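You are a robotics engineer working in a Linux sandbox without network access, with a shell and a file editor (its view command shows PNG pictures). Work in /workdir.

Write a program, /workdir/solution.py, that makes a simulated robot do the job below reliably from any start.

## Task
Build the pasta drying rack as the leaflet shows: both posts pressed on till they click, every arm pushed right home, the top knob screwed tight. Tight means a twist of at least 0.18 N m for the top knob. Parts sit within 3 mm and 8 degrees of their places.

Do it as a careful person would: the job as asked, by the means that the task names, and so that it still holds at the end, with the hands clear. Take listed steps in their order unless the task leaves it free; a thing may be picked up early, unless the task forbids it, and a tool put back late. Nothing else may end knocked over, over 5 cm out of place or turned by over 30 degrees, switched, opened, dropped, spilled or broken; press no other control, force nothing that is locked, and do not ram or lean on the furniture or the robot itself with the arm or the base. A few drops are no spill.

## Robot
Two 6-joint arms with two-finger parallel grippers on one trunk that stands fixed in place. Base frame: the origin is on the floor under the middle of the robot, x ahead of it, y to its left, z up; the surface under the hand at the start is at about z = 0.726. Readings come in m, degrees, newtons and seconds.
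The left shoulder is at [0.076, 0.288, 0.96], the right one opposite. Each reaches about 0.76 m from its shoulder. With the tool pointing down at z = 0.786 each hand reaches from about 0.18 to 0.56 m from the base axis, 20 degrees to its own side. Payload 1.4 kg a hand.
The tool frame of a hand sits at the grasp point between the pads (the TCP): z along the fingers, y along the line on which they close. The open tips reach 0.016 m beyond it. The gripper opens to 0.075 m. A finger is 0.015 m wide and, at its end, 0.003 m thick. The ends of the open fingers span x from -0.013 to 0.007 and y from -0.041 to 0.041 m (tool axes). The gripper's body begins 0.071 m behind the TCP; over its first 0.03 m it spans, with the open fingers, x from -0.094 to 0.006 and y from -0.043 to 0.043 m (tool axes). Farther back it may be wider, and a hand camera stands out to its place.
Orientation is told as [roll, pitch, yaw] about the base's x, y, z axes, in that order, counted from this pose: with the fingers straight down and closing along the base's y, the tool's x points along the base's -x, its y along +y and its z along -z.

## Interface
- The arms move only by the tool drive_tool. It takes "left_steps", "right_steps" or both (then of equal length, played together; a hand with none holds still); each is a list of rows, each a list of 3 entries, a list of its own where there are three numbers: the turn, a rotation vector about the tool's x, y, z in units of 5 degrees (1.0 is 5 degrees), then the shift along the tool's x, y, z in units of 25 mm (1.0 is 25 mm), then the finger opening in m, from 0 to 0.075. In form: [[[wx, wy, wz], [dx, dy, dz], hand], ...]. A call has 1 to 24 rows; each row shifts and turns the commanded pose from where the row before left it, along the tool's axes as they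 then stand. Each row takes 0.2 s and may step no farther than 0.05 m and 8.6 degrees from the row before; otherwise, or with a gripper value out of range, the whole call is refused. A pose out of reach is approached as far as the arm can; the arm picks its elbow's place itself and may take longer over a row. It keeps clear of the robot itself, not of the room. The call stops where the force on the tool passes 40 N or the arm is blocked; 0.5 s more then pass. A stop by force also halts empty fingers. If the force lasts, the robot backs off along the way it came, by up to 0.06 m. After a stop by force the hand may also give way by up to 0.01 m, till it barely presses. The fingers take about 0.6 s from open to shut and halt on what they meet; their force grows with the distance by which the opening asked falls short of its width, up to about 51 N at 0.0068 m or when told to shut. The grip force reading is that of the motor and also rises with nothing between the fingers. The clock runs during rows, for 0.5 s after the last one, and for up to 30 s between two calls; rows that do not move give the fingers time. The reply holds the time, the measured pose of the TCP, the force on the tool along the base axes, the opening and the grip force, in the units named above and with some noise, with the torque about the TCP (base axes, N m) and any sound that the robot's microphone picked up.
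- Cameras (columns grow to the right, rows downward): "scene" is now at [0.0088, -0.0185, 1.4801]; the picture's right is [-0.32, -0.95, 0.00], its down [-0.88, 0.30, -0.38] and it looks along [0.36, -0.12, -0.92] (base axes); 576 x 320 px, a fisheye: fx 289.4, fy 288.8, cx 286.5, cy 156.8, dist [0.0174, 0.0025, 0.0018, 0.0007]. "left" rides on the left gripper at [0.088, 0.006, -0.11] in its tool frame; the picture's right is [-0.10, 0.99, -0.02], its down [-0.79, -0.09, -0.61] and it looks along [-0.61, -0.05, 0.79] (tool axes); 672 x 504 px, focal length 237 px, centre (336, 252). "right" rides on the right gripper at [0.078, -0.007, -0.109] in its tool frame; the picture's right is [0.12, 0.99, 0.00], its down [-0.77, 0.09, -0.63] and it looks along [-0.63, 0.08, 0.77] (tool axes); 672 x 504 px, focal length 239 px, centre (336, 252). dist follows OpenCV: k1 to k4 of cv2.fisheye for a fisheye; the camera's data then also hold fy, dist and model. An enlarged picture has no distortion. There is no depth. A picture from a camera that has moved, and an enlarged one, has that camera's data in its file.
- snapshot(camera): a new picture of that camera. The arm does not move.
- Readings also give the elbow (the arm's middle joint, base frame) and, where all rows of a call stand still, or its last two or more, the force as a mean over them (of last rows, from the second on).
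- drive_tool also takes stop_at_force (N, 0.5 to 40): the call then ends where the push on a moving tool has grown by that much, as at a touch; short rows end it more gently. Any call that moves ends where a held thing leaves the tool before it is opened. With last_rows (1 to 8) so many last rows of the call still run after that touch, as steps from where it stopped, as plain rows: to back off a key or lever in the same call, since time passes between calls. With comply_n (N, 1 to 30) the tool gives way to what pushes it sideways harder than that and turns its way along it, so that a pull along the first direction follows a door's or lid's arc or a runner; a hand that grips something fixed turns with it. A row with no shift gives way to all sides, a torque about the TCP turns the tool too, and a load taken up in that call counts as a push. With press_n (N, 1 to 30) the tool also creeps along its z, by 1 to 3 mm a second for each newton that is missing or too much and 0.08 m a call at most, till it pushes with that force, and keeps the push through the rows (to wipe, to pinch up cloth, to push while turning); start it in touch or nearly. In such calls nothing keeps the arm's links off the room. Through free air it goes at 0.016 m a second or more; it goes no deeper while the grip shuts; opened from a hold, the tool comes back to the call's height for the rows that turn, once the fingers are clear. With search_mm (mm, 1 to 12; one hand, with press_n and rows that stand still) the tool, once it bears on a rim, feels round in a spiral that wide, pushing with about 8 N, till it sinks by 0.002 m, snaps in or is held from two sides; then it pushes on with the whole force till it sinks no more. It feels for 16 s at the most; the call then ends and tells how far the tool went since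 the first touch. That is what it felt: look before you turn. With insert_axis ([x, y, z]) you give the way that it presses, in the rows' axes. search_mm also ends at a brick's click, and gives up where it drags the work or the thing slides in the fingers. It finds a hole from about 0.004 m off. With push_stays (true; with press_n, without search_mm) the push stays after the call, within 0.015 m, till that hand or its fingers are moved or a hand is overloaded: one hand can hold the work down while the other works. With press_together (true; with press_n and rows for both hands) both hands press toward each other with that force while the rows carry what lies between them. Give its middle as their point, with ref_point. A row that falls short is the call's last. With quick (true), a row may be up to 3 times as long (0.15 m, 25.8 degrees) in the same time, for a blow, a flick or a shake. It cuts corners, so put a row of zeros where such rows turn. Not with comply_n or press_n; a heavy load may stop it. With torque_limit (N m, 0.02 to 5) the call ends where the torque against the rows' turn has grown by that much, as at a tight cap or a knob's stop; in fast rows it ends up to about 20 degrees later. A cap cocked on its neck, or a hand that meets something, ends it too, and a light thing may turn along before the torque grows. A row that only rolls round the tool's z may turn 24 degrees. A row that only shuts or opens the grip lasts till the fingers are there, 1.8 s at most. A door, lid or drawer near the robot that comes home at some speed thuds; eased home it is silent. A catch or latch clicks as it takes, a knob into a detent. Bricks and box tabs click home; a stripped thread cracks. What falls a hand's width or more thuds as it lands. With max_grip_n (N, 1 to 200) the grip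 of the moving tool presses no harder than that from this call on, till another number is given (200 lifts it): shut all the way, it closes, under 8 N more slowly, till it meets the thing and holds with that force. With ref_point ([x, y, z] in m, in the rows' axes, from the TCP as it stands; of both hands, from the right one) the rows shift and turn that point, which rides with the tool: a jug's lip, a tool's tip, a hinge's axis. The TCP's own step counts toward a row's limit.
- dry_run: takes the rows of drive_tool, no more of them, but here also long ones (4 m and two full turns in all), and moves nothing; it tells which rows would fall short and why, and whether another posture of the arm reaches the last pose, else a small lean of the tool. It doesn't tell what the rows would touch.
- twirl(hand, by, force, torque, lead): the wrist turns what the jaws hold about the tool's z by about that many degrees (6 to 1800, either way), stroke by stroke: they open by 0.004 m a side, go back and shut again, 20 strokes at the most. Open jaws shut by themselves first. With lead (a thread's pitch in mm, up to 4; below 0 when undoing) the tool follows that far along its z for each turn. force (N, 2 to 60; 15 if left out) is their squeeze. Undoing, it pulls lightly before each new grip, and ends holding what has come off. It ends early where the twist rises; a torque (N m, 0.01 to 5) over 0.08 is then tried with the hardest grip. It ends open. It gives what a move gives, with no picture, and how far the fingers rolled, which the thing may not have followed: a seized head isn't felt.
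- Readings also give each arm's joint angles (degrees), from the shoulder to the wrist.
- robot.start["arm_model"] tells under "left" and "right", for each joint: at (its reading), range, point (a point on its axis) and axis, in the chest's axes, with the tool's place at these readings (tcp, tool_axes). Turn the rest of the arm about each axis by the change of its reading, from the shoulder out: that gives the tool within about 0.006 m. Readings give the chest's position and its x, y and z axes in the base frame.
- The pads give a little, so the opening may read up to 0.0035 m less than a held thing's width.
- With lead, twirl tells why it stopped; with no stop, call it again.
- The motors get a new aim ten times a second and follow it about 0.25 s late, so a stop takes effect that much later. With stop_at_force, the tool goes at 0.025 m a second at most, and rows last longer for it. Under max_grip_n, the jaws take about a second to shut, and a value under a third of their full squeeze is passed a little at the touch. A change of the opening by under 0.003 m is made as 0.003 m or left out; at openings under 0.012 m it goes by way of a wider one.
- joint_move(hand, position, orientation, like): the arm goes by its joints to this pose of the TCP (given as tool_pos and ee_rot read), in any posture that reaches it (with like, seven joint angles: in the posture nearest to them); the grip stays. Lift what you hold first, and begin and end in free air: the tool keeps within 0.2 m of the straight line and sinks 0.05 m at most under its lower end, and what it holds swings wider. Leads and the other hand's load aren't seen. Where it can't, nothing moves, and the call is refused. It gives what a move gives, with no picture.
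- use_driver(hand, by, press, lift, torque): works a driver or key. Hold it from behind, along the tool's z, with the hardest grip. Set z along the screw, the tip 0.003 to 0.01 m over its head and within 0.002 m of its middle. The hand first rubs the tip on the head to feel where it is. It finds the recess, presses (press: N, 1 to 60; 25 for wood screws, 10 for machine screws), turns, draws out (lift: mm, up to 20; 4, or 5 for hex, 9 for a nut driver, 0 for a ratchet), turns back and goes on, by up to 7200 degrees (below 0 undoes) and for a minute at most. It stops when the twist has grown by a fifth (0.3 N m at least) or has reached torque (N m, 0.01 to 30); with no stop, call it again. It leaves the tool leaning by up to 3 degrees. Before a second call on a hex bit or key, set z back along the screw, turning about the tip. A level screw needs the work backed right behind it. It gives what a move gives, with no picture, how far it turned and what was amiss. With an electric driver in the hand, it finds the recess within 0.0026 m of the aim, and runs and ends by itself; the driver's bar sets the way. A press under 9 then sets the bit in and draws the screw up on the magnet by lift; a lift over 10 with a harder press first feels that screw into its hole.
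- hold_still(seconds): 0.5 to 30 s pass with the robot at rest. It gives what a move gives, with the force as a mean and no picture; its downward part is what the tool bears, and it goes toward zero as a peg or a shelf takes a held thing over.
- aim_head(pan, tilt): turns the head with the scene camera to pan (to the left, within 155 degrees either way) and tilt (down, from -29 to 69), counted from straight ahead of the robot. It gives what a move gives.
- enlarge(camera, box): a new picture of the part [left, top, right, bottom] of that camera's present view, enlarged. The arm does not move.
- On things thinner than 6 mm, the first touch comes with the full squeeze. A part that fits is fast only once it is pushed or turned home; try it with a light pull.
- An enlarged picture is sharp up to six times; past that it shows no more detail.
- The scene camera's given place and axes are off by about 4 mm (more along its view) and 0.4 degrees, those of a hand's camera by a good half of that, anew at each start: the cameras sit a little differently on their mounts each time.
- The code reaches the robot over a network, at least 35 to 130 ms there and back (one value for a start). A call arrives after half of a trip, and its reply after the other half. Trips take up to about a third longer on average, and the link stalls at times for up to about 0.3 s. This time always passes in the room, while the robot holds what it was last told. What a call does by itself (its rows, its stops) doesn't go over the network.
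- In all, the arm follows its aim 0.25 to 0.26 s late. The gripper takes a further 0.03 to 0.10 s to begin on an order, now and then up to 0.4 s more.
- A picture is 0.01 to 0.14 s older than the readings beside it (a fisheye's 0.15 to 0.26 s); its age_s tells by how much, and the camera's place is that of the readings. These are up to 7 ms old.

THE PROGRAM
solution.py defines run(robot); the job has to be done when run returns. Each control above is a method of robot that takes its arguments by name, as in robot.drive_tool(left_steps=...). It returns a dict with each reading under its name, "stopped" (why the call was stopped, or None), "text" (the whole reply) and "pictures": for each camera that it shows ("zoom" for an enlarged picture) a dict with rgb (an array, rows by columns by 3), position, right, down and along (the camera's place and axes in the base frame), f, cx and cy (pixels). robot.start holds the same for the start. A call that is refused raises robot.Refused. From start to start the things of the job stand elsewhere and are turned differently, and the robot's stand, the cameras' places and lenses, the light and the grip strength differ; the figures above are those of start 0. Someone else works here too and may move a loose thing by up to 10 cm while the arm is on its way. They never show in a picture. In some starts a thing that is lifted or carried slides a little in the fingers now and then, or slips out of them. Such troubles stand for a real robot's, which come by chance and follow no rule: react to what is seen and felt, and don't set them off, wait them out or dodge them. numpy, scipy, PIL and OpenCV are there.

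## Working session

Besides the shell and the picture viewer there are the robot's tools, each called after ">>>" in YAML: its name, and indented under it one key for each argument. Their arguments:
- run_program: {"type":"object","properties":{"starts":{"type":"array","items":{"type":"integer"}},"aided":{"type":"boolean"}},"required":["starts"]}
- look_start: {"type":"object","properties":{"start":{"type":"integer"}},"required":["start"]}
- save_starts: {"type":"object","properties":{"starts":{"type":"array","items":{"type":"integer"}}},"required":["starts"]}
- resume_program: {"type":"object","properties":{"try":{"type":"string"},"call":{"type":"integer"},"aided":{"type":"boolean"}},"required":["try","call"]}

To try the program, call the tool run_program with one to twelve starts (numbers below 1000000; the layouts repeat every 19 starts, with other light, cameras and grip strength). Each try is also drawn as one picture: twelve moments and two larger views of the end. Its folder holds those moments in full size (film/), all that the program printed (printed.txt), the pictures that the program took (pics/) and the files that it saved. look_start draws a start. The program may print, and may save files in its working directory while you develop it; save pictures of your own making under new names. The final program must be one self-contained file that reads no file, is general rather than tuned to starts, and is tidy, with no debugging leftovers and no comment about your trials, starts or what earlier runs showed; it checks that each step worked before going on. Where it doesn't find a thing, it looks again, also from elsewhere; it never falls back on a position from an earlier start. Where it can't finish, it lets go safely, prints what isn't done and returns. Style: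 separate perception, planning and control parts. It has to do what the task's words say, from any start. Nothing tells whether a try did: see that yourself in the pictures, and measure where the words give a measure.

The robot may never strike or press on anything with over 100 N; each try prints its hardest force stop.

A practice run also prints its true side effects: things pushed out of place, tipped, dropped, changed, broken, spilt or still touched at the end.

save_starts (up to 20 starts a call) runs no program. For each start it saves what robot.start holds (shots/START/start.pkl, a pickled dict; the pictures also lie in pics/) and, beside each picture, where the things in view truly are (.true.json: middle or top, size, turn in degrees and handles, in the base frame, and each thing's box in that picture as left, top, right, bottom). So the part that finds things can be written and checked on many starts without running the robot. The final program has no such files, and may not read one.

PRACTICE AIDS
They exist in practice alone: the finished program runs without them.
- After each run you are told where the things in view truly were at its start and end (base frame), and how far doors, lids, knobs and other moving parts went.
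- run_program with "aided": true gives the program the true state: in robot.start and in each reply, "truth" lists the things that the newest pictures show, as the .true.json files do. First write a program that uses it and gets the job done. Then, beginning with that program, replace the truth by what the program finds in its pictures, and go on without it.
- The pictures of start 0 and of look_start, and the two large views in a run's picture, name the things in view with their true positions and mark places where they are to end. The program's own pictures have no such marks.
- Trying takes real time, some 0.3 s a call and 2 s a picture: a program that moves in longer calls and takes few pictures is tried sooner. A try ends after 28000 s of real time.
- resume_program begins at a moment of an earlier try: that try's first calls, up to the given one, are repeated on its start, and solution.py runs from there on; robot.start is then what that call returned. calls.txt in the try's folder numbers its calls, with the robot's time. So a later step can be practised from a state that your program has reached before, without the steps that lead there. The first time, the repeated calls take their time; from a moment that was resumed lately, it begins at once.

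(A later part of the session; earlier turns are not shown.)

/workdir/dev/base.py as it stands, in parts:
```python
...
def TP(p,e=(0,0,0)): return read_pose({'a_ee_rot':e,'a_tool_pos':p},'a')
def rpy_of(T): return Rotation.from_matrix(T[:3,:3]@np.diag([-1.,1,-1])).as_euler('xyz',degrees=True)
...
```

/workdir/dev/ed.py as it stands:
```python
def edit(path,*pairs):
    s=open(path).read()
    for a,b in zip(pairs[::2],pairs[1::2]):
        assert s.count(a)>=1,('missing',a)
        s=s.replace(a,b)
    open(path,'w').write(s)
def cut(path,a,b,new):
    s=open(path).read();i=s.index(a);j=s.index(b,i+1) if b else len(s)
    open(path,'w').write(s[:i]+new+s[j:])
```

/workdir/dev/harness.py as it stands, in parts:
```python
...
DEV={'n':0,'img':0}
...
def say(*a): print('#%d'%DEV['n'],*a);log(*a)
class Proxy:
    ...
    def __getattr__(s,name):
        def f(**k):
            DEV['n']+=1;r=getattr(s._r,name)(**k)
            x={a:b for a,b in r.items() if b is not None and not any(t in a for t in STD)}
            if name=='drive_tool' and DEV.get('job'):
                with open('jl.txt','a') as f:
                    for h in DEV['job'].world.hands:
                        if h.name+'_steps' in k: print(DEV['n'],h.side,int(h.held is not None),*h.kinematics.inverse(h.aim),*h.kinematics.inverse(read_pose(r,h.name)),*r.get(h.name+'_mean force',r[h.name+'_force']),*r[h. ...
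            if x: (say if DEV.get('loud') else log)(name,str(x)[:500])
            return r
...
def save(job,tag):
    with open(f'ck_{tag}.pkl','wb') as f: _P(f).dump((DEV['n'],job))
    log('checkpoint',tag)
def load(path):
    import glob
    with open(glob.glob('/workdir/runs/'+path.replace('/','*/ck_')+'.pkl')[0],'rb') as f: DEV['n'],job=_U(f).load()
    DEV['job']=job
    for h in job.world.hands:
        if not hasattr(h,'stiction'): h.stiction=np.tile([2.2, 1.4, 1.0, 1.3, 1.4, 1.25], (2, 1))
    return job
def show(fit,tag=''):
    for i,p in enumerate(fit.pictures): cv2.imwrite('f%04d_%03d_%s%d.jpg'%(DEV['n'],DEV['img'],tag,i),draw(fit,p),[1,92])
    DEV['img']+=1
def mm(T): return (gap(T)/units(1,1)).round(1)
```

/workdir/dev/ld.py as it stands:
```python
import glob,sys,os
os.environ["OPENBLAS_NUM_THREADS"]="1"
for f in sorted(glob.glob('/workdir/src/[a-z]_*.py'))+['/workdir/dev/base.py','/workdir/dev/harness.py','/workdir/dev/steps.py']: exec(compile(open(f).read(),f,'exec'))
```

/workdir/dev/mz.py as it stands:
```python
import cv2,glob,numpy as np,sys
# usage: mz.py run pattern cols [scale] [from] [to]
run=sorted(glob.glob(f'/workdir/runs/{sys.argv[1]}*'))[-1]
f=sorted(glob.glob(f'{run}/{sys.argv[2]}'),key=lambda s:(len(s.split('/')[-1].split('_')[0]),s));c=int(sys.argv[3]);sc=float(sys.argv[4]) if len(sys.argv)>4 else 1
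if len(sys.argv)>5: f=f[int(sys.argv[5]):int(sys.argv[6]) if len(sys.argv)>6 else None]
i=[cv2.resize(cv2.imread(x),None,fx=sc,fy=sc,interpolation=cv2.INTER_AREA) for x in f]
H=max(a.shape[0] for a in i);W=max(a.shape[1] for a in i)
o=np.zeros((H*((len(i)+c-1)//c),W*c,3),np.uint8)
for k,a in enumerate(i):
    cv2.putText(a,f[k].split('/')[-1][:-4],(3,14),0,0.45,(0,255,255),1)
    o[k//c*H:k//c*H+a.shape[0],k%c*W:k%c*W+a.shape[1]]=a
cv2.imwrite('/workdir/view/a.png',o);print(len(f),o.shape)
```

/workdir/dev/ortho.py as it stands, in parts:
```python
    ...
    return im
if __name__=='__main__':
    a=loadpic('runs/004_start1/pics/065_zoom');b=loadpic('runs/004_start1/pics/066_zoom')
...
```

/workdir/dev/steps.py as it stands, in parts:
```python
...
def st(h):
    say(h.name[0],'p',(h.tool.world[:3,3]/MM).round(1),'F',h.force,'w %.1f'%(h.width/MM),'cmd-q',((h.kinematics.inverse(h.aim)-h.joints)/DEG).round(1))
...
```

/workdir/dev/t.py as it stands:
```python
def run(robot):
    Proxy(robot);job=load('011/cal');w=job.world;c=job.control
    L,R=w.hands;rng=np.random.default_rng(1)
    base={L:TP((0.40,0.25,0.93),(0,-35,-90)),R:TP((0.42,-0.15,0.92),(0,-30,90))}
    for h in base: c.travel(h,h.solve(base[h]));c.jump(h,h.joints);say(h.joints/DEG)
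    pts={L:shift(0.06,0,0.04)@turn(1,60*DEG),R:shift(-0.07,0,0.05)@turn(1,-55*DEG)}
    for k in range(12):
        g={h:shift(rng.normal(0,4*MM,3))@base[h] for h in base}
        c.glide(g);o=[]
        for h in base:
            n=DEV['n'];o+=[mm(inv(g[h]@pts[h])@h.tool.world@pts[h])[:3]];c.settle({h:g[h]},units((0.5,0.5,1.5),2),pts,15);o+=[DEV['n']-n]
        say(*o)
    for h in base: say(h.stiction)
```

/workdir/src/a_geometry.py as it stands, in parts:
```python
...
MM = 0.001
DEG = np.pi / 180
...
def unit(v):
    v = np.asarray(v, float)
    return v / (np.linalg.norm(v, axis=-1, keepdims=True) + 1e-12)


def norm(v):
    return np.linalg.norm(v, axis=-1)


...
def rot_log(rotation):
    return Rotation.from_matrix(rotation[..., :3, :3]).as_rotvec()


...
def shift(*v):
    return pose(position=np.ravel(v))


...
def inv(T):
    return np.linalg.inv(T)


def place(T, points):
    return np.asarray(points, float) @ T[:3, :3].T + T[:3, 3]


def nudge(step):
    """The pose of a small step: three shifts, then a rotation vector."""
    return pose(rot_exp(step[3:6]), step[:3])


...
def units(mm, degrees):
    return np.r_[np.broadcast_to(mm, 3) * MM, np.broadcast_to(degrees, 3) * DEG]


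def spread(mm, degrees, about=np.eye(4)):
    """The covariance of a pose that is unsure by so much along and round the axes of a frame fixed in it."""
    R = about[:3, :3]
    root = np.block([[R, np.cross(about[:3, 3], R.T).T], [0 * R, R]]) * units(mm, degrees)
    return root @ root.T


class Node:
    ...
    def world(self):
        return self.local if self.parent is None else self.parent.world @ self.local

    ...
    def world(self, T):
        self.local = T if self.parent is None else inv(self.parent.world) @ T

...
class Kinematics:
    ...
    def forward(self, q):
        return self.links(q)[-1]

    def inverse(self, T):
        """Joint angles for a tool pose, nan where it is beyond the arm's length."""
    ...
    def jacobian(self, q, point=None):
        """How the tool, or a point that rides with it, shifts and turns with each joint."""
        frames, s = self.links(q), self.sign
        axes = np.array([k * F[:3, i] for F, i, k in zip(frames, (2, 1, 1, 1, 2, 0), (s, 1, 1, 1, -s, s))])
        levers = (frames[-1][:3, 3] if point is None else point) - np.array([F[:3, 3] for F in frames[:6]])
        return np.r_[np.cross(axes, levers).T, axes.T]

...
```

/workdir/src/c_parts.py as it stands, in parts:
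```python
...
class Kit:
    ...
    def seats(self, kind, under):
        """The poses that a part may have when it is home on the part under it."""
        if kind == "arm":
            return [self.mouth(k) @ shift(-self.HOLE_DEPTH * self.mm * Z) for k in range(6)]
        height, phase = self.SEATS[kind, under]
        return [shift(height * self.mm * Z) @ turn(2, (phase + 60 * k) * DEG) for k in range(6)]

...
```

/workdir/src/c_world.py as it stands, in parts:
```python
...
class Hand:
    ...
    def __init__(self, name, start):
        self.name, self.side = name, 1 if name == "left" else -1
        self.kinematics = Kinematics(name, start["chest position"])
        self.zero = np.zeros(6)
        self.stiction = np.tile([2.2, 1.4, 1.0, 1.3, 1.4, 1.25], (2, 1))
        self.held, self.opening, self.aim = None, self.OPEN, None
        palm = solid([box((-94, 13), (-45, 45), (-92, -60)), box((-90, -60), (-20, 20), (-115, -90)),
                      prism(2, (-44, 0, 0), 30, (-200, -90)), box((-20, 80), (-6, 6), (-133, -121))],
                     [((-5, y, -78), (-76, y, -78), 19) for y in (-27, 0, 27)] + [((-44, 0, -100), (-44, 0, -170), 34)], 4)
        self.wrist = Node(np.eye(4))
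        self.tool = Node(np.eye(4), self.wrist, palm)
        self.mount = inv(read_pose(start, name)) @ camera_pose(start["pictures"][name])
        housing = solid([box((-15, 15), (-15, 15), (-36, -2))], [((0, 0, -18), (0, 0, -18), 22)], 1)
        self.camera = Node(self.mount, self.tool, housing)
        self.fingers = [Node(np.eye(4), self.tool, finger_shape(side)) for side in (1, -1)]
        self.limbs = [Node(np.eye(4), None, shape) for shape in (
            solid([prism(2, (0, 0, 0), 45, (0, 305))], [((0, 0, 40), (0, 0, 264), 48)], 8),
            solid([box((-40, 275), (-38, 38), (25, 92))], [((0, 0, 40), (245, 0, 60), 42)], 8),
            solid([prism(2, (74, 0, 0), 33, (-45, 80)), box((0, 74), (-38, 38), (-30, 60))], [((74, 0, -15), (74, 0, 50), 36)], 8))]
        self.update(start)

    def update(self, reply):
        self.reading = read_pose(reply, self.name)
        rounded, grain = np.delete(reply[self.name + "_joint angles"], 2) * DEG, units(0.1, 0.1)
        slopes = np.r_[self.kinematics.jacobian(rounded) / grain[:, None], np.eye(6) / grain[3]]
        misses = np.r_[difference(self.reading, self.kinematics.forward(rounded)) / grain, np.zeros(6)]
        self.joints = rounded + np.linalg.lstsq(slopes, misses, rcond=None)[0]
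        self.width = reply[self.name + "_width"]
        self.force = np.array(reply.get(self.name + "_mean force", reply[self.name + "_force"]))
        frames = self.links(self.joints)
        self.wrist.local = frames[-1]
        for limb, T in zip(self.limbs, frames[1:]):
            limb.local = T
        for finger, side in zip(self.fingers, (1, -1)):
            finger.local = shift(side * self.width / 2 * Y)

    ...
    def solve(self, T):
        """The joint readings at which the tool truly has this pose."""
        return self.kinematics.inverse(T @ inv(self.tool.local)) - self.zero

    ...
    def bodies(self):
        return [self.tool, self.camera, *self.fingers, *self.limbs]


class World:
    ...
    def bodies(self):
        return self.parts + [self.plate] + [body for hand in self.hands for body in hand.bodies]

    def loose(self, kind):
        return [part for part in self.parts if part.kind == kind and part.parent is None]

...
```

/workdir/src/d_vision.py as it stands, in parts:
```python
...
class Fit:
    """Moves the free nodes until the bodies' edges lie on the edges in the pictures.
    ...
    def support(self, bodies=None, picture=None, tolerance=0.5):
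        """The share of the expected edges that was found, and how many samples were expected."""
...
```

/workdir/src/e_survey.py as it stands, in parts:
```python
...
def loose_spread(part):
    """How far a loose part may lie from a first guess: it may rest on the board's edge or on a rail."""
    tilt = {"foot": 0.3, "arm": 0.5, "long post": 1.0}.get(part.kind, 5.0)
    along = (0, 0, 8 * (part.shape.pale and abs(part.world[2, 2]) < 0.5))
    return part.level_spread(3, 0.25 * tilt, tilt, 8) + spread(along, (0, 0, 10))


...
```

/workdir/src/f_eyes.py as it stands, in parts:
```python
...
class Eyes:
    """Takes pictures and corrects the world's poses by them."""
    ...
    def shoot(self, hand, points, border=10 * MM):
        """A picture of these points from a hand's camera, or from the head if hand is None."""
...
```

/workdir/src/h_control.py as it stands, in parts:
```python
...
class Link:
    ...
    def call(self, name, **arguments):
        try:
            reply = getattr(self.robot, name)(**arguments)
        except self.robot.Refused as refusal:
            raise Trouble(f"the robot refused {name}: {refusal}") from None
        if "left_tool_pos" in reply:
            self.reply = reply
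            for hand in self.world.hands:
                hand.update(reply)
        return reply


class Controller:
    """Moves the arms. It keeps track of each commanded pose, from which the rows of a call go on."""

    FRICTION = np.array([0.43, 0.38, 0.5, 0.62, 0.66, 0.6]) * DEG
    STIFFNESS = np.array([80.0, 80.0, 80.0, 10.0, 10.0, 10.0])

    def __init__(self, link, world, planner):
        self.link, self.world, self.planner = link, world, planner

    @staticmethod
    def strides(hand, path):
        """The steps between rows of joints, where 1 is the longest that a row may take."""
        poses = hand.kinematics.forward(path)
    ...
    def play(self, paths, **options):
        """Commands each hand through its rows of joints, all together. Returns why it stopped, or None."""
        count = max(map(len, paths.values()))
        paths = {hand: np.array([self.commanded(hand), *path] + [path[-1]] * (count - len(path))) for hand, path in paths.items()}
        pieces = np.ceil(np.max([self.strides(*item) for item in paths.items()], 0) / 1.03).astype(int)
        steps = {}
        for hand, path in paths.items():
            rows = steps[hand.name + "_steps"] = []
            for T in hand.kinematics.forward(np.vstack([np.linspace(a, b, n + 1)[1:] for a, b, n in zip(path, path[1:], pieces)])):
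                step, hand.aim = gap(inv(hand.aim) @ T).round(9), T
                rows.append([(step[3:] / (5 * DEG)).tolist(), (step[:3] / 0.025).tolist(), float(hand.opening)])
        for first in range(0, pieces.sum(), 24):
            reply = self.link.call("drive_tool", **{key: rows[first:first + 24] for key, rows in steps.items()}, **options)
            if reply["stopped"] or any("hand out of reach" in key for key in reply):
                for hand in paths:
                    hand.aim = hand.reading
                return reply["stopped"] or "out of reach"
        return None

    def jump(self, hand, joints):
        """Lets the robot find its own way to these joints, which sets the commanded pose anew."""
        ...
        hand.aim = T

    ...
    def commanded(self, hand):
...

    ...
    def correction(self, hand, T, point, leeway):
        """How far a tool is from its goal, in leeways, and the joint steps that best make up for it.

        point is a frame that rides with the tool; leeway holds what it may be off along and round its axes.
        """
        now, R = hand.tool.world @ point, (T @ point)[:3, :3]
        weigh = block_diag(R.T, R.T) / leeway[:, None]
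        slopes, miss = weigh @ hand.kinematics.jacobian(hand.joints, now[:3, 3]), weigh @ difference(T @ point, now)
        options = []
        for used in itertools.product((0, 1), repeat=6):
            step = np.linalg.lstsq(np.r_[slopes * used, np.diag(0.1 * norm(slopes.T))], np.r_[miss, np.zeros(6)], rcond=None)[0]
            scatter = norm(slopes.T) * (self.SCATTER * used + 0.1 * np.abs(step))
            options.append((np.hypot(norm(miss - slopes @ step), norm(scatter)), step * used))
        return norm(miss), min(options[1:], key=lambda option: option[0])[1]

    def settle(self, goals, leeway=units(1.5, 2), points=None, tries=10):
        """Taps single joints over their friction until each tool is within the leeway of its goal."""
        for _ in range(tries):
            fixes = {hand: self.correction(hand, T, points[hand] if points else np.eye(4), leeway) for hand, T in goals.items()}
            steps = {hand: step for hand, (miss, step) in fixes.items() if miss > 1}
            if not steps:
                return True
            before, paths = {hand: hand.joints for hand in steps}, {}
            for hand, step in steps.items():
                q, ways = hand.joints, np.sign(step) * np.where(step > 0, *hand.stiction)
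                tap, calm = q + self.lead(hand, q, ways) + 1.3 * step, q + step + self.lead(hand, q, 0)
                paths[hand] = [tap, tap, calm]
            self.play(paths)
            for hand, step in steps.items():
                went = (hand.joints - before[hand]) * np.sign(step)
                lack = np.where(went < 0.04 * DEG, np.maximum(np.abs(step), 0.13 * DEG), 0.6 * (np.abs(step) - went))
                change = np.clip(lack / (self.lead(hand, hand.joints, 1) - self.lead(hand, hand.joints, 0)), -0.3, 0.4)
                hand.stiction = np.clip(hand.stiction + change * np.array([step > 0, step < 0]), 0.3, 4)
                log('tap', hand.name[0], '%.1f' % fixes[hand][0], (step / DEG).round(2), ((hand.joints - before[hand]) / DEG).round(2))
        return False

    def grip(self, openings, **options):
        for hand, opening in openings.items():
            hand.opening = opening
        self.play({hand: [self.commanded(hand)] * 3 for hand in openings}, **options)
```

>>> resume_program:
  try: "011_start0"
  call: 40

```text
start 0: the program crashed; ended at 91 s after 5 calls; force stops 0; side effects: none; picture: runs/024_start0/film.png
truly, at the start (base frame, m): rack foot middle [0.36, -0.001, 0.751], turned -114.0 degrees; six-sided hub middle [0.606, -0.023, 0.743], turned -156.0 degrees; drying arm middle [0.446, 0.141, 0.749], turned 167.0 degrees; drying arm middle [0.455, 0.178, 0.749], turned 167.0 degrees; drying arm middle [0.464, 0.216, 0.749], turned 167.0 degrees; drying arm middle [0.473, 0.254, 0.749], turned 167.0 degrees; drying arm middle [0.482, 0.292, 0.749], turned 167.0 degrees; drying arm middle [0.491, 0.329, 0.749], turned 167.0 degrees; six-sided hub middle [0.503, -0.329, 0.747], turned -67.0 degrees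; drying arm middle [0.377, -0.147, 0.749], turned 167.0 degrees; drying arm middle [0.368, -0.185, 0.749], turned 167.0 degrees; drying arm middle [0.359, -0.222, 0.749], turned 167.0 degrees; drying arm middle [0.35, -0.26, 0.749], turned 167.0 degrees; drying arm middle [0.341, -0.298, 0.749], turned 167.0 degrees; drying arm middle [0.332, -0.336, 0.749], turned 167.0 degrees; long post middle [0.524, -0.03, 0.748], turned 167.0 degrees
truly, at the end (base frame, m): rack foot middle [0.36, -0.001, 0.751], turned -114.0 degrees; six-sided hub middle [0.606, -0.023, 0.743], turned -156.0 degrees; drying arm middle [0.446, 0.141, 0.749], turned 167.0 degrees; drying arm middle [0.455, 0.178, 0.749], turned 167.0 degrees; drying arm middle [0.464, 0.216, 0.749], turned 167.0 degrees; drying arm middle [0.473, 0.254, 0.749], turned 167.0 degrees; drying arm middle [0.482, 0.292, 0.749], turned 167.0 degrees; drying arm middle [0.491, 0.329, 0.749], turned 167.0 degrees; six-sided hub middle [0.503, -0.329, 0.747], turned -67.0 degrees; drying arm middle [0.377, -0.147, 0.749], turned 167.0 degrees; drying arm middle [0.368, -0.185, 0.749], turned 167.0 degrees; drying arm middle [0.359, -0.222, 0.749], turned 167.0 degrees; drying arm middle [0.35, -0.26, 0.749], turned 167.0 degrees; drying arm middle [0.341, -0.298, 0.749], turned 167.0 degrees; drying arm middle [0.332, -0.336, 0.749], turned 167.0 degrees; long post middle [0.524, -0.03, 0.748], turned 167.0 degrees
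#42 [ -2.188  15.557  98.295  66.54   54.495 -92.321]
#44 [ 16.417  21.454  92.978  56.248  63.473 -72.095]
Traceback (most recent call last):
  File "solution.py", line 1646, in run
    n=DEV['n'];o+=[mm(inv(g[h]@pts[h])@h.tool.world@pts[h])[:3]];c.settle({h:g[h]},units((0.5,0.5,1.5),2),pts,15);o+=[DEV['n']-n]
                                                                 ~~~~~~~~^^^^^^^^^^^^^^^^^^^^^^^^^^^^^^^^^^^^^^^^
  File "solution.py", line 1474, in settle
    fixes = {hand: self.correction(hand, T, points[hand] if points else np.eye(4), leeway) for hand, T in goals.items()}
                   ~~~~~~~~~~~~~~~^^^^^^^^^^^^^^^^^^^^^^^^^^^^^^^^^^^^^^^^^^^^^^^^^^^^^^^^
  File "solution.py", line 1467, in correction
    scatter = norm(slopes.T) * (self.SCATTER * used + 0.1 * np.abs(step))
                                ^^^^^^^^^^^^
AttributeError: 'Controller' object has no attribute 'SCATTER'
```

```bash
cd /workdir && grep tap runs/024*/dev.txt | tail -32
```

```text
(no output)
```

```bash
cd /workdir && python - <<'EOF'
exec(open('dev/ed.py').read())
edit('src/h_control.py','    STIFFNESS =','    SCATTER = np.array([0.2, 0.17, 0.2, 0.13, 0.08, 0.08]) * DEG\n    STIFFNESS =')
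EOF
cat > dev/mock.py <<'EOF'
# smoke test of dev/t.py on a kinematic stand-in with blank pictures
exec(open('/workdir/dev/ld.py').read())
class Mock:
    class Refused(Exception): pass
    def __init__(s): s.start=pickle.load(open('/workdir/shots/0/start.pkl','rb'));s.t=0;s.st={}
    def state(s,h): return s.st.setdefault(h.name,{'T':h.aim if h.aim is not None else h.reading,'q':h.joints,'w':h.width})
    def reply(s,**x):
        r={'stopped':None,'text':'','time_s':s.t,'chest position':[0,0,.96],'chest axes':np.eye(3)}
        for h in DEV['job'].world.hands:
            z=s.state(h);T=h.kinematics.forward(z['q']);n=h.name
            r.update({n+'_tool_pos':T[:3,3],n+'_ee_rot':rpy_of(T),n+'_force':[0,0,0],n+'_ft_torque':[0,0,0],n+'_width':z['w'],n+'_grip_force':0,n+'_joint angles':np.insert(z['q']/DEG,2,0)})
        return {**r,**x}
    def follow(s,h):
        z=s.state(h);c=h.kinematics.inverse(z['T']);assert not np.isnan(c).any(),'out of reach'
        lead=DEV['job'].control.lead
        z['q']=np.clip(z['q'],c-lead(h,c,1),c-lead(h,c,-1))
    def drive_tool(s,**k):
        for h in DEV['job'].world.hands:
            z=s.state(h)
            for w,d,g in k.get(h.name+'_steps',[]):
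                assert norm(w)*5<8.6 and norm(d)*25<50
                z['T']=z['T']@nudge(np.r_[np.array(d)*.025,np.array(w)*5*DEG]);s.follow(h);z['w']=max(g,DEV.get('width',0.01));s.t+=0.2
        s.t+=0.5;return s.reply()
    def joint_move(s,hand,position,orientation,like=None):
        h=DEV['job'].world.hands[hand=='right'];s.state(h)['T']=TP(position,orientation);s.follow(h);return s.reply()
    def enlarge(s,camera,box):
        T=DEV['job'].world.head.world
        return {'pictures':{'zoom':dict(rgb=np.zeros((504,672,3),np.uint8),f=500.,cx=336,cy=252,position=T[:3,3],right=T[:3,0],down=T[:3,1],along=T[:3,2])}}
    def __getattr__(s,n): return lambda **k:s.reply()
if __name__=='__main__':
    os.makedirs('/tmp/mock',exist_ok=True);os.chdir('/tmp/mock');os.system('rm -f *')
    f='/workdir/'+(sys.argv[1] if len(sys.argv)>1 else 'dev/t.py');exec(compile(open(f).read(),f,'exec'));DEV['mock']=1
    run(Mock())
EOF
dev/mk; python dev/mock.py | tail -5
```

```text
#42 [ 15.465 -23.337 146.353  81.107  81.394 146.713]
#44 [ 16.862  21.415  92.884  55.96   63.169 -72.354]Traceback (most recent call last):
  File "/workdir/dev/mock.py", line 33, in <module>
    run(Mock())
    ~~~^^^^^^^^
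  File "/workdir/dev/t.py", line 9, in run
    c.glide(g);o=[]
    ~~~~~~~^^^
  File "/workdir/src/h_control.py", line 101, in glide
    raise Trouble(f"the {hand.name} hand can't reach along its line")
Trouble: the left hand can't reach along its line
```

>>> resume_program:
  try: "011_start0"
  call: 40

```text
start 0: the program ran to its end; ended at 291 s after 171 calls; force stops 0; side effects: none; picture: runs/025_start0/film.png
truly, at the start (base frame, m): rack foot middle [0.36, -0.001, 0.751], turned -114.0 degrees; six-sided hub middle [0.606, -0.023, 0.743], turned -156.0 degrees; drying arm middle [0.446, 0.141, 0.749], turned 167.0 degrees; drying arm middle [0.455, 0.178, 0.749], turned 167.0 degrees; drying arm middle [0.464, 0.216, 0.749], turned 167.0 degrees; drying arm middle [0.473, 0.254, 0.749], turned 167.0 degrees; drying arm middle [0.482, 0.292, 0.749], turned 167.0 degrees; drying arm middle [0.491, 0.329, 0.749], turned 167.0 degrees; six-sided hub middle [0.503, -0.329, 0.747], turned -67.0 degrees; drying arm middle [0.377, -0.147, 0.749], turned 167.0 degrees; drying arm middle [0.368, -0.185, 0.749], turned 167.0 degrees; drying arm middle [0.359, -0.222, 0.749], turned 167.0 degrees; drying arm middle [0.35, -0.26, 0.749], turned 167.0 degrees; drying arm middle [0.341, -0.298, 0.749], turned 167.0 degrees; drying arm middle [0.332, -0.336, 0.749], turned 167.0 degrees; long post middle [0.524, -0.03, 0.748], turned 167.0 degrees
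truly, at the end (base frame, m): rack foot middle [0.36, -0.001, 0.751], turned -114.0 degrees; six-sided hub middle [0.606, -0.023, 0.743], turned -156.0 degrees; drying arm middle [0.446, 0.141, 0.749], turned 167.0 degrees; drying arm middle [0.455, 0.178, 0.749], turned 167.0 degrees; drying arm middle [0.464, 0.216, 0.749], turned 167.0 degrees; drying arm middle [0.473, 0.254, 0.749], turned 167.0 degrees; drying arm middle [0.482, 0.292, 0.749], turned 167.0 degrees; drying arm middle [0.491, 0.329, 0.749], turned 167.0 degrees; six-sided hub middle [0.503, -0.329, 0.747], turned -67.0 degrees; drying arm middle [0.377, -0.147, 0.749], turned 167.0 degrees; drying arm middle [0.368, -0.185, 0.749], turned 167.0 degrees; drying arm middle [0.359, -0.222, 0.749], turned 167.0 degrees; drying arm middle [0.35, -0.26, 0.749], turned 167.0 degrees; drying arm middle [0.341, -0.298, 0.749], turned 167.0 degrees; drying arm middle [0.332, -0.336, 0.749], turned 167.0 degrees; long post middle [0.524, -0.03, 0.748], turned 167.0 degrees
#42 [ -2.188  15.557  98.295  66.54   54.495 -92.321]
#44 [ 16.453  21.507  92.997  56.183  63.463 -72.076]
#51 [ 0.6 -1.   1. ] 2 [ 2.3  0.6 -1.1] 4
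#65 [-1.5 -2.7  2.2] 5 [-0.8 -0.4  0.4] 8
#70 [ 0.3 -1.5 -0.1] 3 [-0.7  0.6  0.3] 1
#95 [ 0.2 -1.   1.8] 9 [ 0.7 -2.3 -2.3] 15
#120 [-0.3  0.2  1.1] 9 [-1.2  0.8  2.4] 15
#137 [-1.5 -0.1 -0.7] 1 [ 0.7 -0.5  0.9] 15
#155 [0.5 1.  0.7] 2 [ 2.2  0.8 -1.5] 15
#160 [-0.5 -0.6 -0.6] 2 [ 2.   1.2 -0.5] 2
#178 [ 0.3  1.4 -0.6] 2 [3.  0.7 0.6] 15
#198 [-0.1 -1.6  1.9] 4 [2.4 1.7 1. ] 15
#204 [-0.3 -1.   0.6] 2 [3.5 2.3 0.5] 3
#211 [ 0.7  1.  -0.7] 5 [-1.5 -0.4  0.9] 1
#211 [[2.2   1.2   1.    1.3   0.979 1.175]
 [2.2   1.164 1.    1.3   0.987 1.12 ]]
#211 [[2.2   1.4   1.    1.195 0.885 1.462]
 [1.458 1.4   1.    1.016 1.283 1.235]]
```

```bash
cd /workdir && grep tap runs/025*/dev.txt | tail -32
```

```text
#177 tap r 1.9 [ 0.    0.    0.    0.   -0.11 -0.75] [-0.06 -0.04  0.03 -0.    0.03 -0.82]
#178 tap r 1.9 [ 0.    0.    0.    0.   -0.13 -0.21] [-0.04  0.01 -0.    0.01 -0.1  -0.34]
#180 tap l 3.5 [ 0.    0.    0.    0.    0.   -0.84] [ 0.05 -0.03 -0.02 -0.02 -0.03 -1.08]
#181 tap l 1.8 [0.   0.   0.   0.   0.   0.31] [ 0.02 -0.    0.02 -0.19 -0.    0.6 ]
#182 tap l 1.7 [ 0.   -0.24  0.    0.    0.    0.41] [ 0.02 -0.31 -0.03 -0.1  -0.01  0.6 ]
#183 tap l 1.1 [0.   0.   0.   0.   0.   0.26] [ 0.03  0.01  0.01 -0.08  0.01  0.35]
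#184 tap r 6.0 [-0.69  0.    0.   -0.   -1.16  0.5 ] [-0.94  0.02 -0.   -0.02 -1.2   0.65]
#185 tap r 2.6 [ 0.    0.    0.    0.   -0.17 -1.76] [-0.03  0.02 -0.02 -0.03 -0.1  -2.05]
#186 tap r 1.6 [ 0.    0.    0.    0.    0.   -0.45] [-0.03 -0.01  0.01 -0.01 -0.   -0.3 ]
#187 tap r 1.7 [ 0.    0.    0.    0.    0.   -0.32] [-0.01 -0.03  0.02  0.02 -0.   -0.33]
#188 tap r 1.6 [0.  0.  0.  0.  0.  0.2] [-0.03 -0.01  0.   -0.01  0.01  0.27]
#189 tap r 1.8 [ 0.    0.    0.    0.    0.   -0.31] [ 0.01  0.01 -0.01 -0.01 -0.   -0.36]
#190 tap r 1.7 [0.   0.   0.   0.   0.   0.04] [ 0.08 -0.01  0.01 -0.01  0.01  0.09]
#191 tap r 1.5 [0.   0.   0.   0.   0.   0.52] [-0.05  0.01 -0.01  0.03 -0.02  0.34]
#192 tap r 1.6 [ 0.    0.    0.    0.    0.   -0.01] [ 0.03 -0.01  0.01 -0.03  0.    0.02]
#193 tap r 1.5 [ 0.    0.    0.    0.    0.   -0.02] [ 0.05 -0.   -0.04  0.    0.01 -0.02]
#194 tap r 1.6 [ 0.    0.    0.    0.    0.   -0.07] [-0.06  0.02 -0.    0.02 -0.02 -0.18]
#195 tap r 1.6 [ 0.    0.    0.    0.    0.   -0.09] [ 0.   -0.    0.01 -0.01  0.   -0.13]
#196 tap r 1.6 [0.   0.   0.   0.   0.   0.04] [-0.01  0.03 -0.02  0.02 -0.    0.13]
#197 tap r 1.6 [ 0.    0.    0.    0.    0.   -0.09] [ 0.03  0.01 -0.    0.   -0.01 -0.22]
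#198 tap r 1.5 [0.  0.  0.  0.  0.  0.3] [ 0.01 -0.01  0.   -0.01  0.03  0.43]
#200 tap l 2.2 [ 0.    0.    0.    0.    0.   -0.54] [ 0.1  -0.03 -0.04  0.12  0.01 -0.54]
#201 tap l 1.8 [ 0.    0.    0.    0.    0.2  -0.25] [ 0.03 -0.03  0.04 -0.07  0.16 -0.16]
#202 tap r 8.5 [-0.72  0.   -0.   -0.3  -1.52  0.  ] [-0.83  0.01  0.02 -0.39 -1.59 -0.08]
#203 tap r 1.7 [ 0.    0.    0.    0.    0.   -1.25] [ 0.02 -0.02  0.01 -0.    0.03 -1.24]
#204 tap r 1.0 [0.  0.  0.  0.  0.  0.1] [-0.03  0.02 -0.01  0.01  0.    0.03]
#206 tap l 2.5 [ 0.    0.    0.    0.   -0.16  0.53] [ 0.09 -0.02  0.01 -0.05 -0.34  0.27]
#207 tap l 2.6 [0.   0.   0.   0.   0.29 0.35] [ 0.08 -0.    0.    0.    0.2   0.12]
#208 tap l 1.8 [0.   0.   0.   0.   0.21 0.21] [ 0.06  0.05 -0.05  0.08  0.2   0.14]
#209 tap l 1.0 [0.   0.   0.   0.   0.11 0.  ] [-0.02 -0.03  0.03 -0.01  0.21 -0.01]
#210 tap l 1.2 [ 0.    0.    0.    0.   -0.13  0.  ] [ 0.01 -0.03  0.03 -0.07 -0.09  0.03]
#211 tap r 3.1 [0.   0.   0.   0.26 0.47 0.  ] [ 0.05 -0.02 -0.01  0.26  0.45  0.01]
```

```bash
cd /workdir && python - <<'EOF'
exec(open('dev/ed.py').read())
edit('src/h_control.py','np.hypot(norm(miss - slopes @ step), norm(scatter))','np.hypot(2.5 * norm(miss - slopes @ step), norm(scatter))','1.3 * step','1.2 * step',
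'''    def grip(''','''    def strained(self, hand, T, point, force):
        """The command at which a tool that stands at T pushes with this force through a point that rides with it."""
        joints = hand.solve(T)
        slopes = hand.kinematics.jacobian(joints, place(T, point))
        ways = np.clip(np.linalg.solve(slopes, np.r_[unit(force), 0, 0, 0]), -1, 1)
        return joints + slopes[:3].T @ force / self.STIFFNESS + self.lead(hand, joints, 0.8 * ways)

    def grip(''')
edit('src/c_world.py','[2.2, 1.4, 1.0, 1.3, 1.4, 1.25]','[1.6, 1.2, 1.0, 1.15, 1.1, 1.2]')
edit('dev/harness.py','[2.2, 1.4, 1.0, 1.3, 1.4, 1.25]','[1.6, 1.2, 1.0, 1.15, 1.1, 1.2]',"    return job\n","        if DEV.get('mock'): DEV['robot']._r.state(h)\n    return job\n")
EOF
cat > dev/t.py <<'EOF'
def run(robot):
    Proxy(robot);job=load('013/over');w=job.world;DEV['loud']=1;c=job.control
    foot=w.loose('foot')[0];h=w.hands[0];post=h.held
    seat=min(w.kit.seats('long post','foot'),key=lambda s:norm(rot_log(inv(foot.world@s)@post.world)))
    rel=lambda:mm(inv(foot.world@seat)@post.world)
    def look():
        pts=np.r_[post.corners,place(foot.world,[[0,0,0.0]])]
        pics=[job.eyes.shoot(h,place(foot.world,[[0,0,0.01],[0,0,0.08]]),25*MM),job.eyes.shoot(None,pts,30*MM)]
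        fit=Fit(pics,[post,foot],{h.tool:Eyes.PLAY,post:spread(1,1,inv(post.local)),foot:loose_spread(foot)/4},w.bodies()).run();show(fit,'over')
        say('look %.2f %.2f'%(fit.support([post])[0],fit.support([foot])[0]),mm(h.tool.local),rel())
    c.jump(h,h.joints)
    def align(*o):
        T=foot.world@seat@shift(np.array(o)*MM)@inv(post.local)
        ok=c.settle({h:T},units((0.45,0.45,1),1.5),{h:post.local},12);say('align',ok,rel())
    def push(F,o):
        z=rel()[2];T=foot.world@seat@shift(np.array([*o,max(z-2,0)])*MM)@inv(post.local)
        q=c.strained(h,T,post.local[:3,3],-F*Z)
        c.play({h:[*np.linspace(c.commanded(h),q,4)[1:],q,q,q]});say('push',F,rel(),h.force,job.link.reply['left_ft_torque'])
    align(0,0,17.5);look()
    for o in ((0,-2.2),(0,-1.4),(0,-0.7),(0,0)):
        align(*o,16.5)
        for F in (0.5,2,4): push(F,o)
        look()
        if rel()[2]<12.5: break
    for F in (6,9,12,15,18,21,24,27,15,5,0): push(F,(0,0))
    look()
    save(job,'in')
EOF
dev/mk; python dev/mock.py | tail -3
```

```text
#110 push 5 [-13.7 -27.3 -43.5  -4.7   4.7  -1.1] [0 0 0] [0, 0, 0]
#111 push 0 [ -0.4  -9.8 -14.6  -1.6   1.   -0.6] [0 0 0] [0, 0, 0]
#113 look 0.00 0.00 [-2.5 -0.3 -0.2 -0.3  0.6  0.1] [ -0.4  -9.8 -14.6  -1.6   1.   -0.6]
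```

>>> resume_program:
  try: "013_start0"
  call: 68

```text
start 0: the program ran to its end; ended at 175 s after 45 calls; force stops 0; side effects: rack post is still touched; picture: runs/026_start0/film.png
truly, at the start (base frame, m): rack foot middle [0.36, -0.001, 0.751], turned -114.0 degrees; six-sided hub middle [0.606, -0.023, 0.743], turned -156.0 degrees; drying arm middle [0.446, 0.141, 0.749], turned 167.0 degrees; drying arm middle [0.455, 0.178, 0.749], turned 167.0 degrees; drying arm middle [0.464, 0.216, 0.749], turned 167.0 degrees; drying arm middle [0.473, 0.254, 0.749], turned 167.0 degrees; drying arm middle [0.482, 0.292, 0.749], turned 167.0 degrees; drying arm middle [0.491, 0.329, 0.749], turned 167.0 degrees; six-sided hub middle [0.503, -0.329, 0.747], turned -67.0 degrees; drying arm middle [0.377, -0.147, 0.749], turned 167.0 degrees; drying arm middle [0.368, -0.185, 0.749], turned 167.0 degrees; drying arm middle [0.359, -0.222, 0.749], turned 167.0 degrees; drying arm middle [0.35, -0.26, 0.749], turned 167.0 degrees; drying arm middle [0.341, -0.298, 0.749], turned 167.0 degrees; drying arm middle [0.332, -0.336, 0.749], turned 167.0 degrees; long post middle [0.524, -0.03, 0.748], turned 167.0 degrees
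truly, at the end (base frame, m): rack foot middle [0.35, 0.0, 0.751], turned -112.0 degrees; six-sided hub middle [0.606, -0.023, 0.743], turned -156.0 degrees; drying arm middle [0.446, 0.141, 0.749], turned 167.0 degrees; drying arm middle [0.455, 0.178, 0.749], turned 167.0 degrees; drying arm middle [0.464, 0.216, 0.749], turned 167.0 degrees; drying arm middle [0.473, 0.254, 0.749], turned 167.0 degrees; drying arm middle [0.482, 0.292, 0.749], turned 167.0 degrees; drying arm middle [0.491, 0.329, 0.749], turned 167.0 degrees; six-sided hub middle [0.503, -0.329, 0.747], turned -67.0 degrees; drying arm middle [0.377, -0.147, 0.749], turned 167.0 degrees; drying arm middle [0.368, -0.185, 0.749], turned 167.0 degrees; drying arm middle [0.359, -0.222, 0.749], turned 167.0 degrees; drying arm middle [0.35, -0.26, 0.749], turned 167.0 degrees; drying arm middle [0.341, -0.298, 0.749], turned 167.0 degrees; drying arm middle [0.332, -0.336, 0.749], turned 167.0 degrees; long post middle [0.35, 0.0, 0.84], turned -113.0 degrees
#81 align False [-0.3 -0.1 17.7  0.2  2.1 -0.2]
#83 look 0.86 0.92 [-2.3 -0.2 -0.8 -0.1  0.3  0.2] [-1.4  0.2 17.   0.2  1.  -8.6]
#95 align False [-0.2 -1.7 16.6 -4.   1.4 -4.6]
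#96 push 0.5 [  1.6 -10.6   1.4  -2.    0.1  -0.3] [ 5.72 -0.61  0.36] [0.07, 0.02, -0.03]
#97 push 2 [ 3.8 -9.6  0.  -1.6 -0.8 -0. ] [2.51 1.04 5.3 ] [0.15, 0.01, -0.03]
#98 push 4 [ 3.1 -9.6 -0.8 -1.6 -0.6  0. ] [1.39 0.82 6.98] [0.07, 0.11, -0.02]
#100 look 0.86 0.87 [-3.7 -0.1 -1.  -0.  -0.   0.2] [ 0.6 -0.4  1.3 -1.5 -0.9  2.9]
#101 push 6 [ 0.9 -1.4  0.4  0.  -0.7  0.4] [-5.1   1.04  8.66] [-0.03, -0.04, 0.04]
#102 push 9 [ 0.6 -1.6 -0.5  0.  -0.6  0.3] [-4.9   0.77 11.48] [0.0, 0.03, 0.03]
#103 drive_tool {'heard': 'snap'}
#103 push 12 [ 0.4 -1.8 -1.7 -0.1 -0.4  0.2] [-2.5   0.25 13.7 ] [0.02, 0.1, 0.01]
#104 push 15 [-0.4 -2.5 -2.3 -0.3 -0.3  0.2] [-4.36 -0.07 16.67] [-0.04, -0.06, 0.21]
#105 push 18 [-0.3 -2.7 -2.8 -0.4 -0.2  0.1] [-2.55  0.43 19.47] [-0.13, 0.08, 0.08]
#106 push 21 [-0.6 -2.7 -3.7 -0.4 -0.1  0.1] [-1.49  0.31 22.5 ] [-0.09, 0.17, 0.04]
#107 push 24 [-0.6 -4.4 -5.1 -0.6  0.   0. ] [-2.01  0.81 25.72] [-0.08, 0.06, 0.02]
#108 push 27 [-1.3 -7.1 -8.2 -1.2  0.2  0.1] [ 0.36  0.27 26.64] [-0.26, 0.15, -0.03]
#109 push 15 [ 0.4 -2.  -2.1 -0.3 -0.3  0.1] [ 0.62  1.02 18.16] [0.03, 0.03, -0.03]
#110 push 5 [ 1.1 -0.9 -0.2  0.  -0.7  0.1] [-0.12  0.58  8.87] [0.16, -0.09, 0.05]
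#111 push 0 [ 2.5 -0.2  1.8  0.1 -1.1  0.1] [-2.2   0.44  0.55] [0.07, -0.11, 0.05]
#113 look 0.87 0.88 [-1.9  0.2 -1.1 -0.2  0.3 -0. ] [ 0.1 -0.2  0.  -0.1 -0.1  3.5]
```

```bash
cd /workdir && grep tap runs/026*/dev.txt | tail -32;  python dev/mz.py 026 'f*.jpg' 3 0.64
```

```text
#70 tap l 5.5 [ 0.   -0.17  0.   -0.   -0.42 -0.45] [-0.   -0.18 -0.01 -0.03 -0.12 -0.41]
#71 tap l 3.0 [ 0.    0.    0.    0.   -0.3   0.04] [ 0.03  0.   -0.01 -0.01 -0.08  0.19]
#72 tap l 2.2 [ 0.    0.    0.    0.   -0.16 -0.13] [-0.    0.01 -0.02  0.2  -0.02 -0.66]
#73 tap l 2.0 [ 0.    0.    0.    0.   -0.13  0.05] [ 0.01 -0.01  0.06 -0.08 -0.14  0.28]
#74 tap l 1.9 [ 0.    0.    0.    0.    0.   -0.21] [-0.03  0.01 -0.02 -0.02  0.05 -0.2 ]
#75 tap l 1.8 [ 0.    0.    0.    0.   -0.09  0.12] [ 0.01 -0.   -0.   -0.08 -0.09  0.19]
#76 tap l 1.7 [0.   0.   0.   0.   0.   0.14] [ 0.06 -0.02 -0.01 -0.21 -0.02  0.29]
#77 tap l 2.6 [0.   0.   0.   0.   0.14 0.36] [-0.04  0.03 -0.01 -0.03  0.32  0.28]
#78 tap l 2.8 [ 0.    0.    0.    0.   -0.26  0.2 ] [ 0.01  0.01 -0.   -0.   -0.21  0.13]
#79 tap l 1.6 [ 0.    0.    0.    0.   -0.05  0.07] [-0.06  0.02 -0.    0.02 -0.09  0.1 ]
#80 tap l 1.5 [ 0.    0.    0.    0.   -0.07  0.  ] [-0.01  0.    0.   -0.02 -0.01  0.01]
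#81 tap l 1.6 [ 0.    0.    0.    0.   -0.08  0.06] [-0.05 -0.04  0.04 -0.07 -0.08  0.25]
#84 tap l 8.4 [ 0.    0.2  -0.   -1.01 -0.46  3.3 ] [ 0.11  0.57 -0.04 -1.46 -0.51  3.13]
#85 tap l 6.6 [ 0.   -0.39 -0.   -0.41  0.26  2.42] [ 0.02 -0.29  0.05 -0.59  0.59  2.63]
#86 tap l 5.3 [ 0.   -0.15  0.   -0.37 -0.28  1.18] [ 0.06  0.01 -0.03 -0.52 -0.21  1.16]
#87 tap l 4.5 [ 0.   -0.18  0.    0.    0.05  0.51] [-0.07 -0.55 -0.03 -0.13  0.13  0.47]
#88 tap l 7.2 [ 0.    0.42  0.   -0.   -0.19  0.48] [ 0.01  0.14  0.03 -0.08 -0.09  0.52]
#89 tap l 5.0 [ 0.    0.25 -0.   -0.   -0.07  0.1 ] [ 0.01  0.53  0.04  0.06 -0.2   0.  ]
#90 tap l 5.5 [ 0.   -0.31 -0.    0.    0.13 -0.14] [ 0.03 -0.08 -0.07 -0.07  0.27 -0.17]
#91 tap l 4.5 [ 0.   -0.2   0.    0.   -0.06  0.34] [ 0.04 -0.32  0.05 -0.2  -0.19  0.58]
#92 tap l 4.7 [0.   0.   0.   0.   0.22 0.24] [ 0.01  0.01 -0.01  0.04  0.21  0.41]
#93 tap l 4.3 [ 0.    0.    0.    0.    0.   -0.21] [ 0.02  0.02  0.    0.   -0.03 -0.24]
#94 tap l 4.2 [ 0.    0.    0.    0.    0.09 -0.05] [ 0.05 -0.03  0.01 -0.11  0.3  -0.04]
#95 tap l 4.4 [ 0.    0.    0.    0.   -0.11  0.21] [-0.02  0.   -0.    0.02 -0.09 -0.02]
6 (738, 1290, 3)
```

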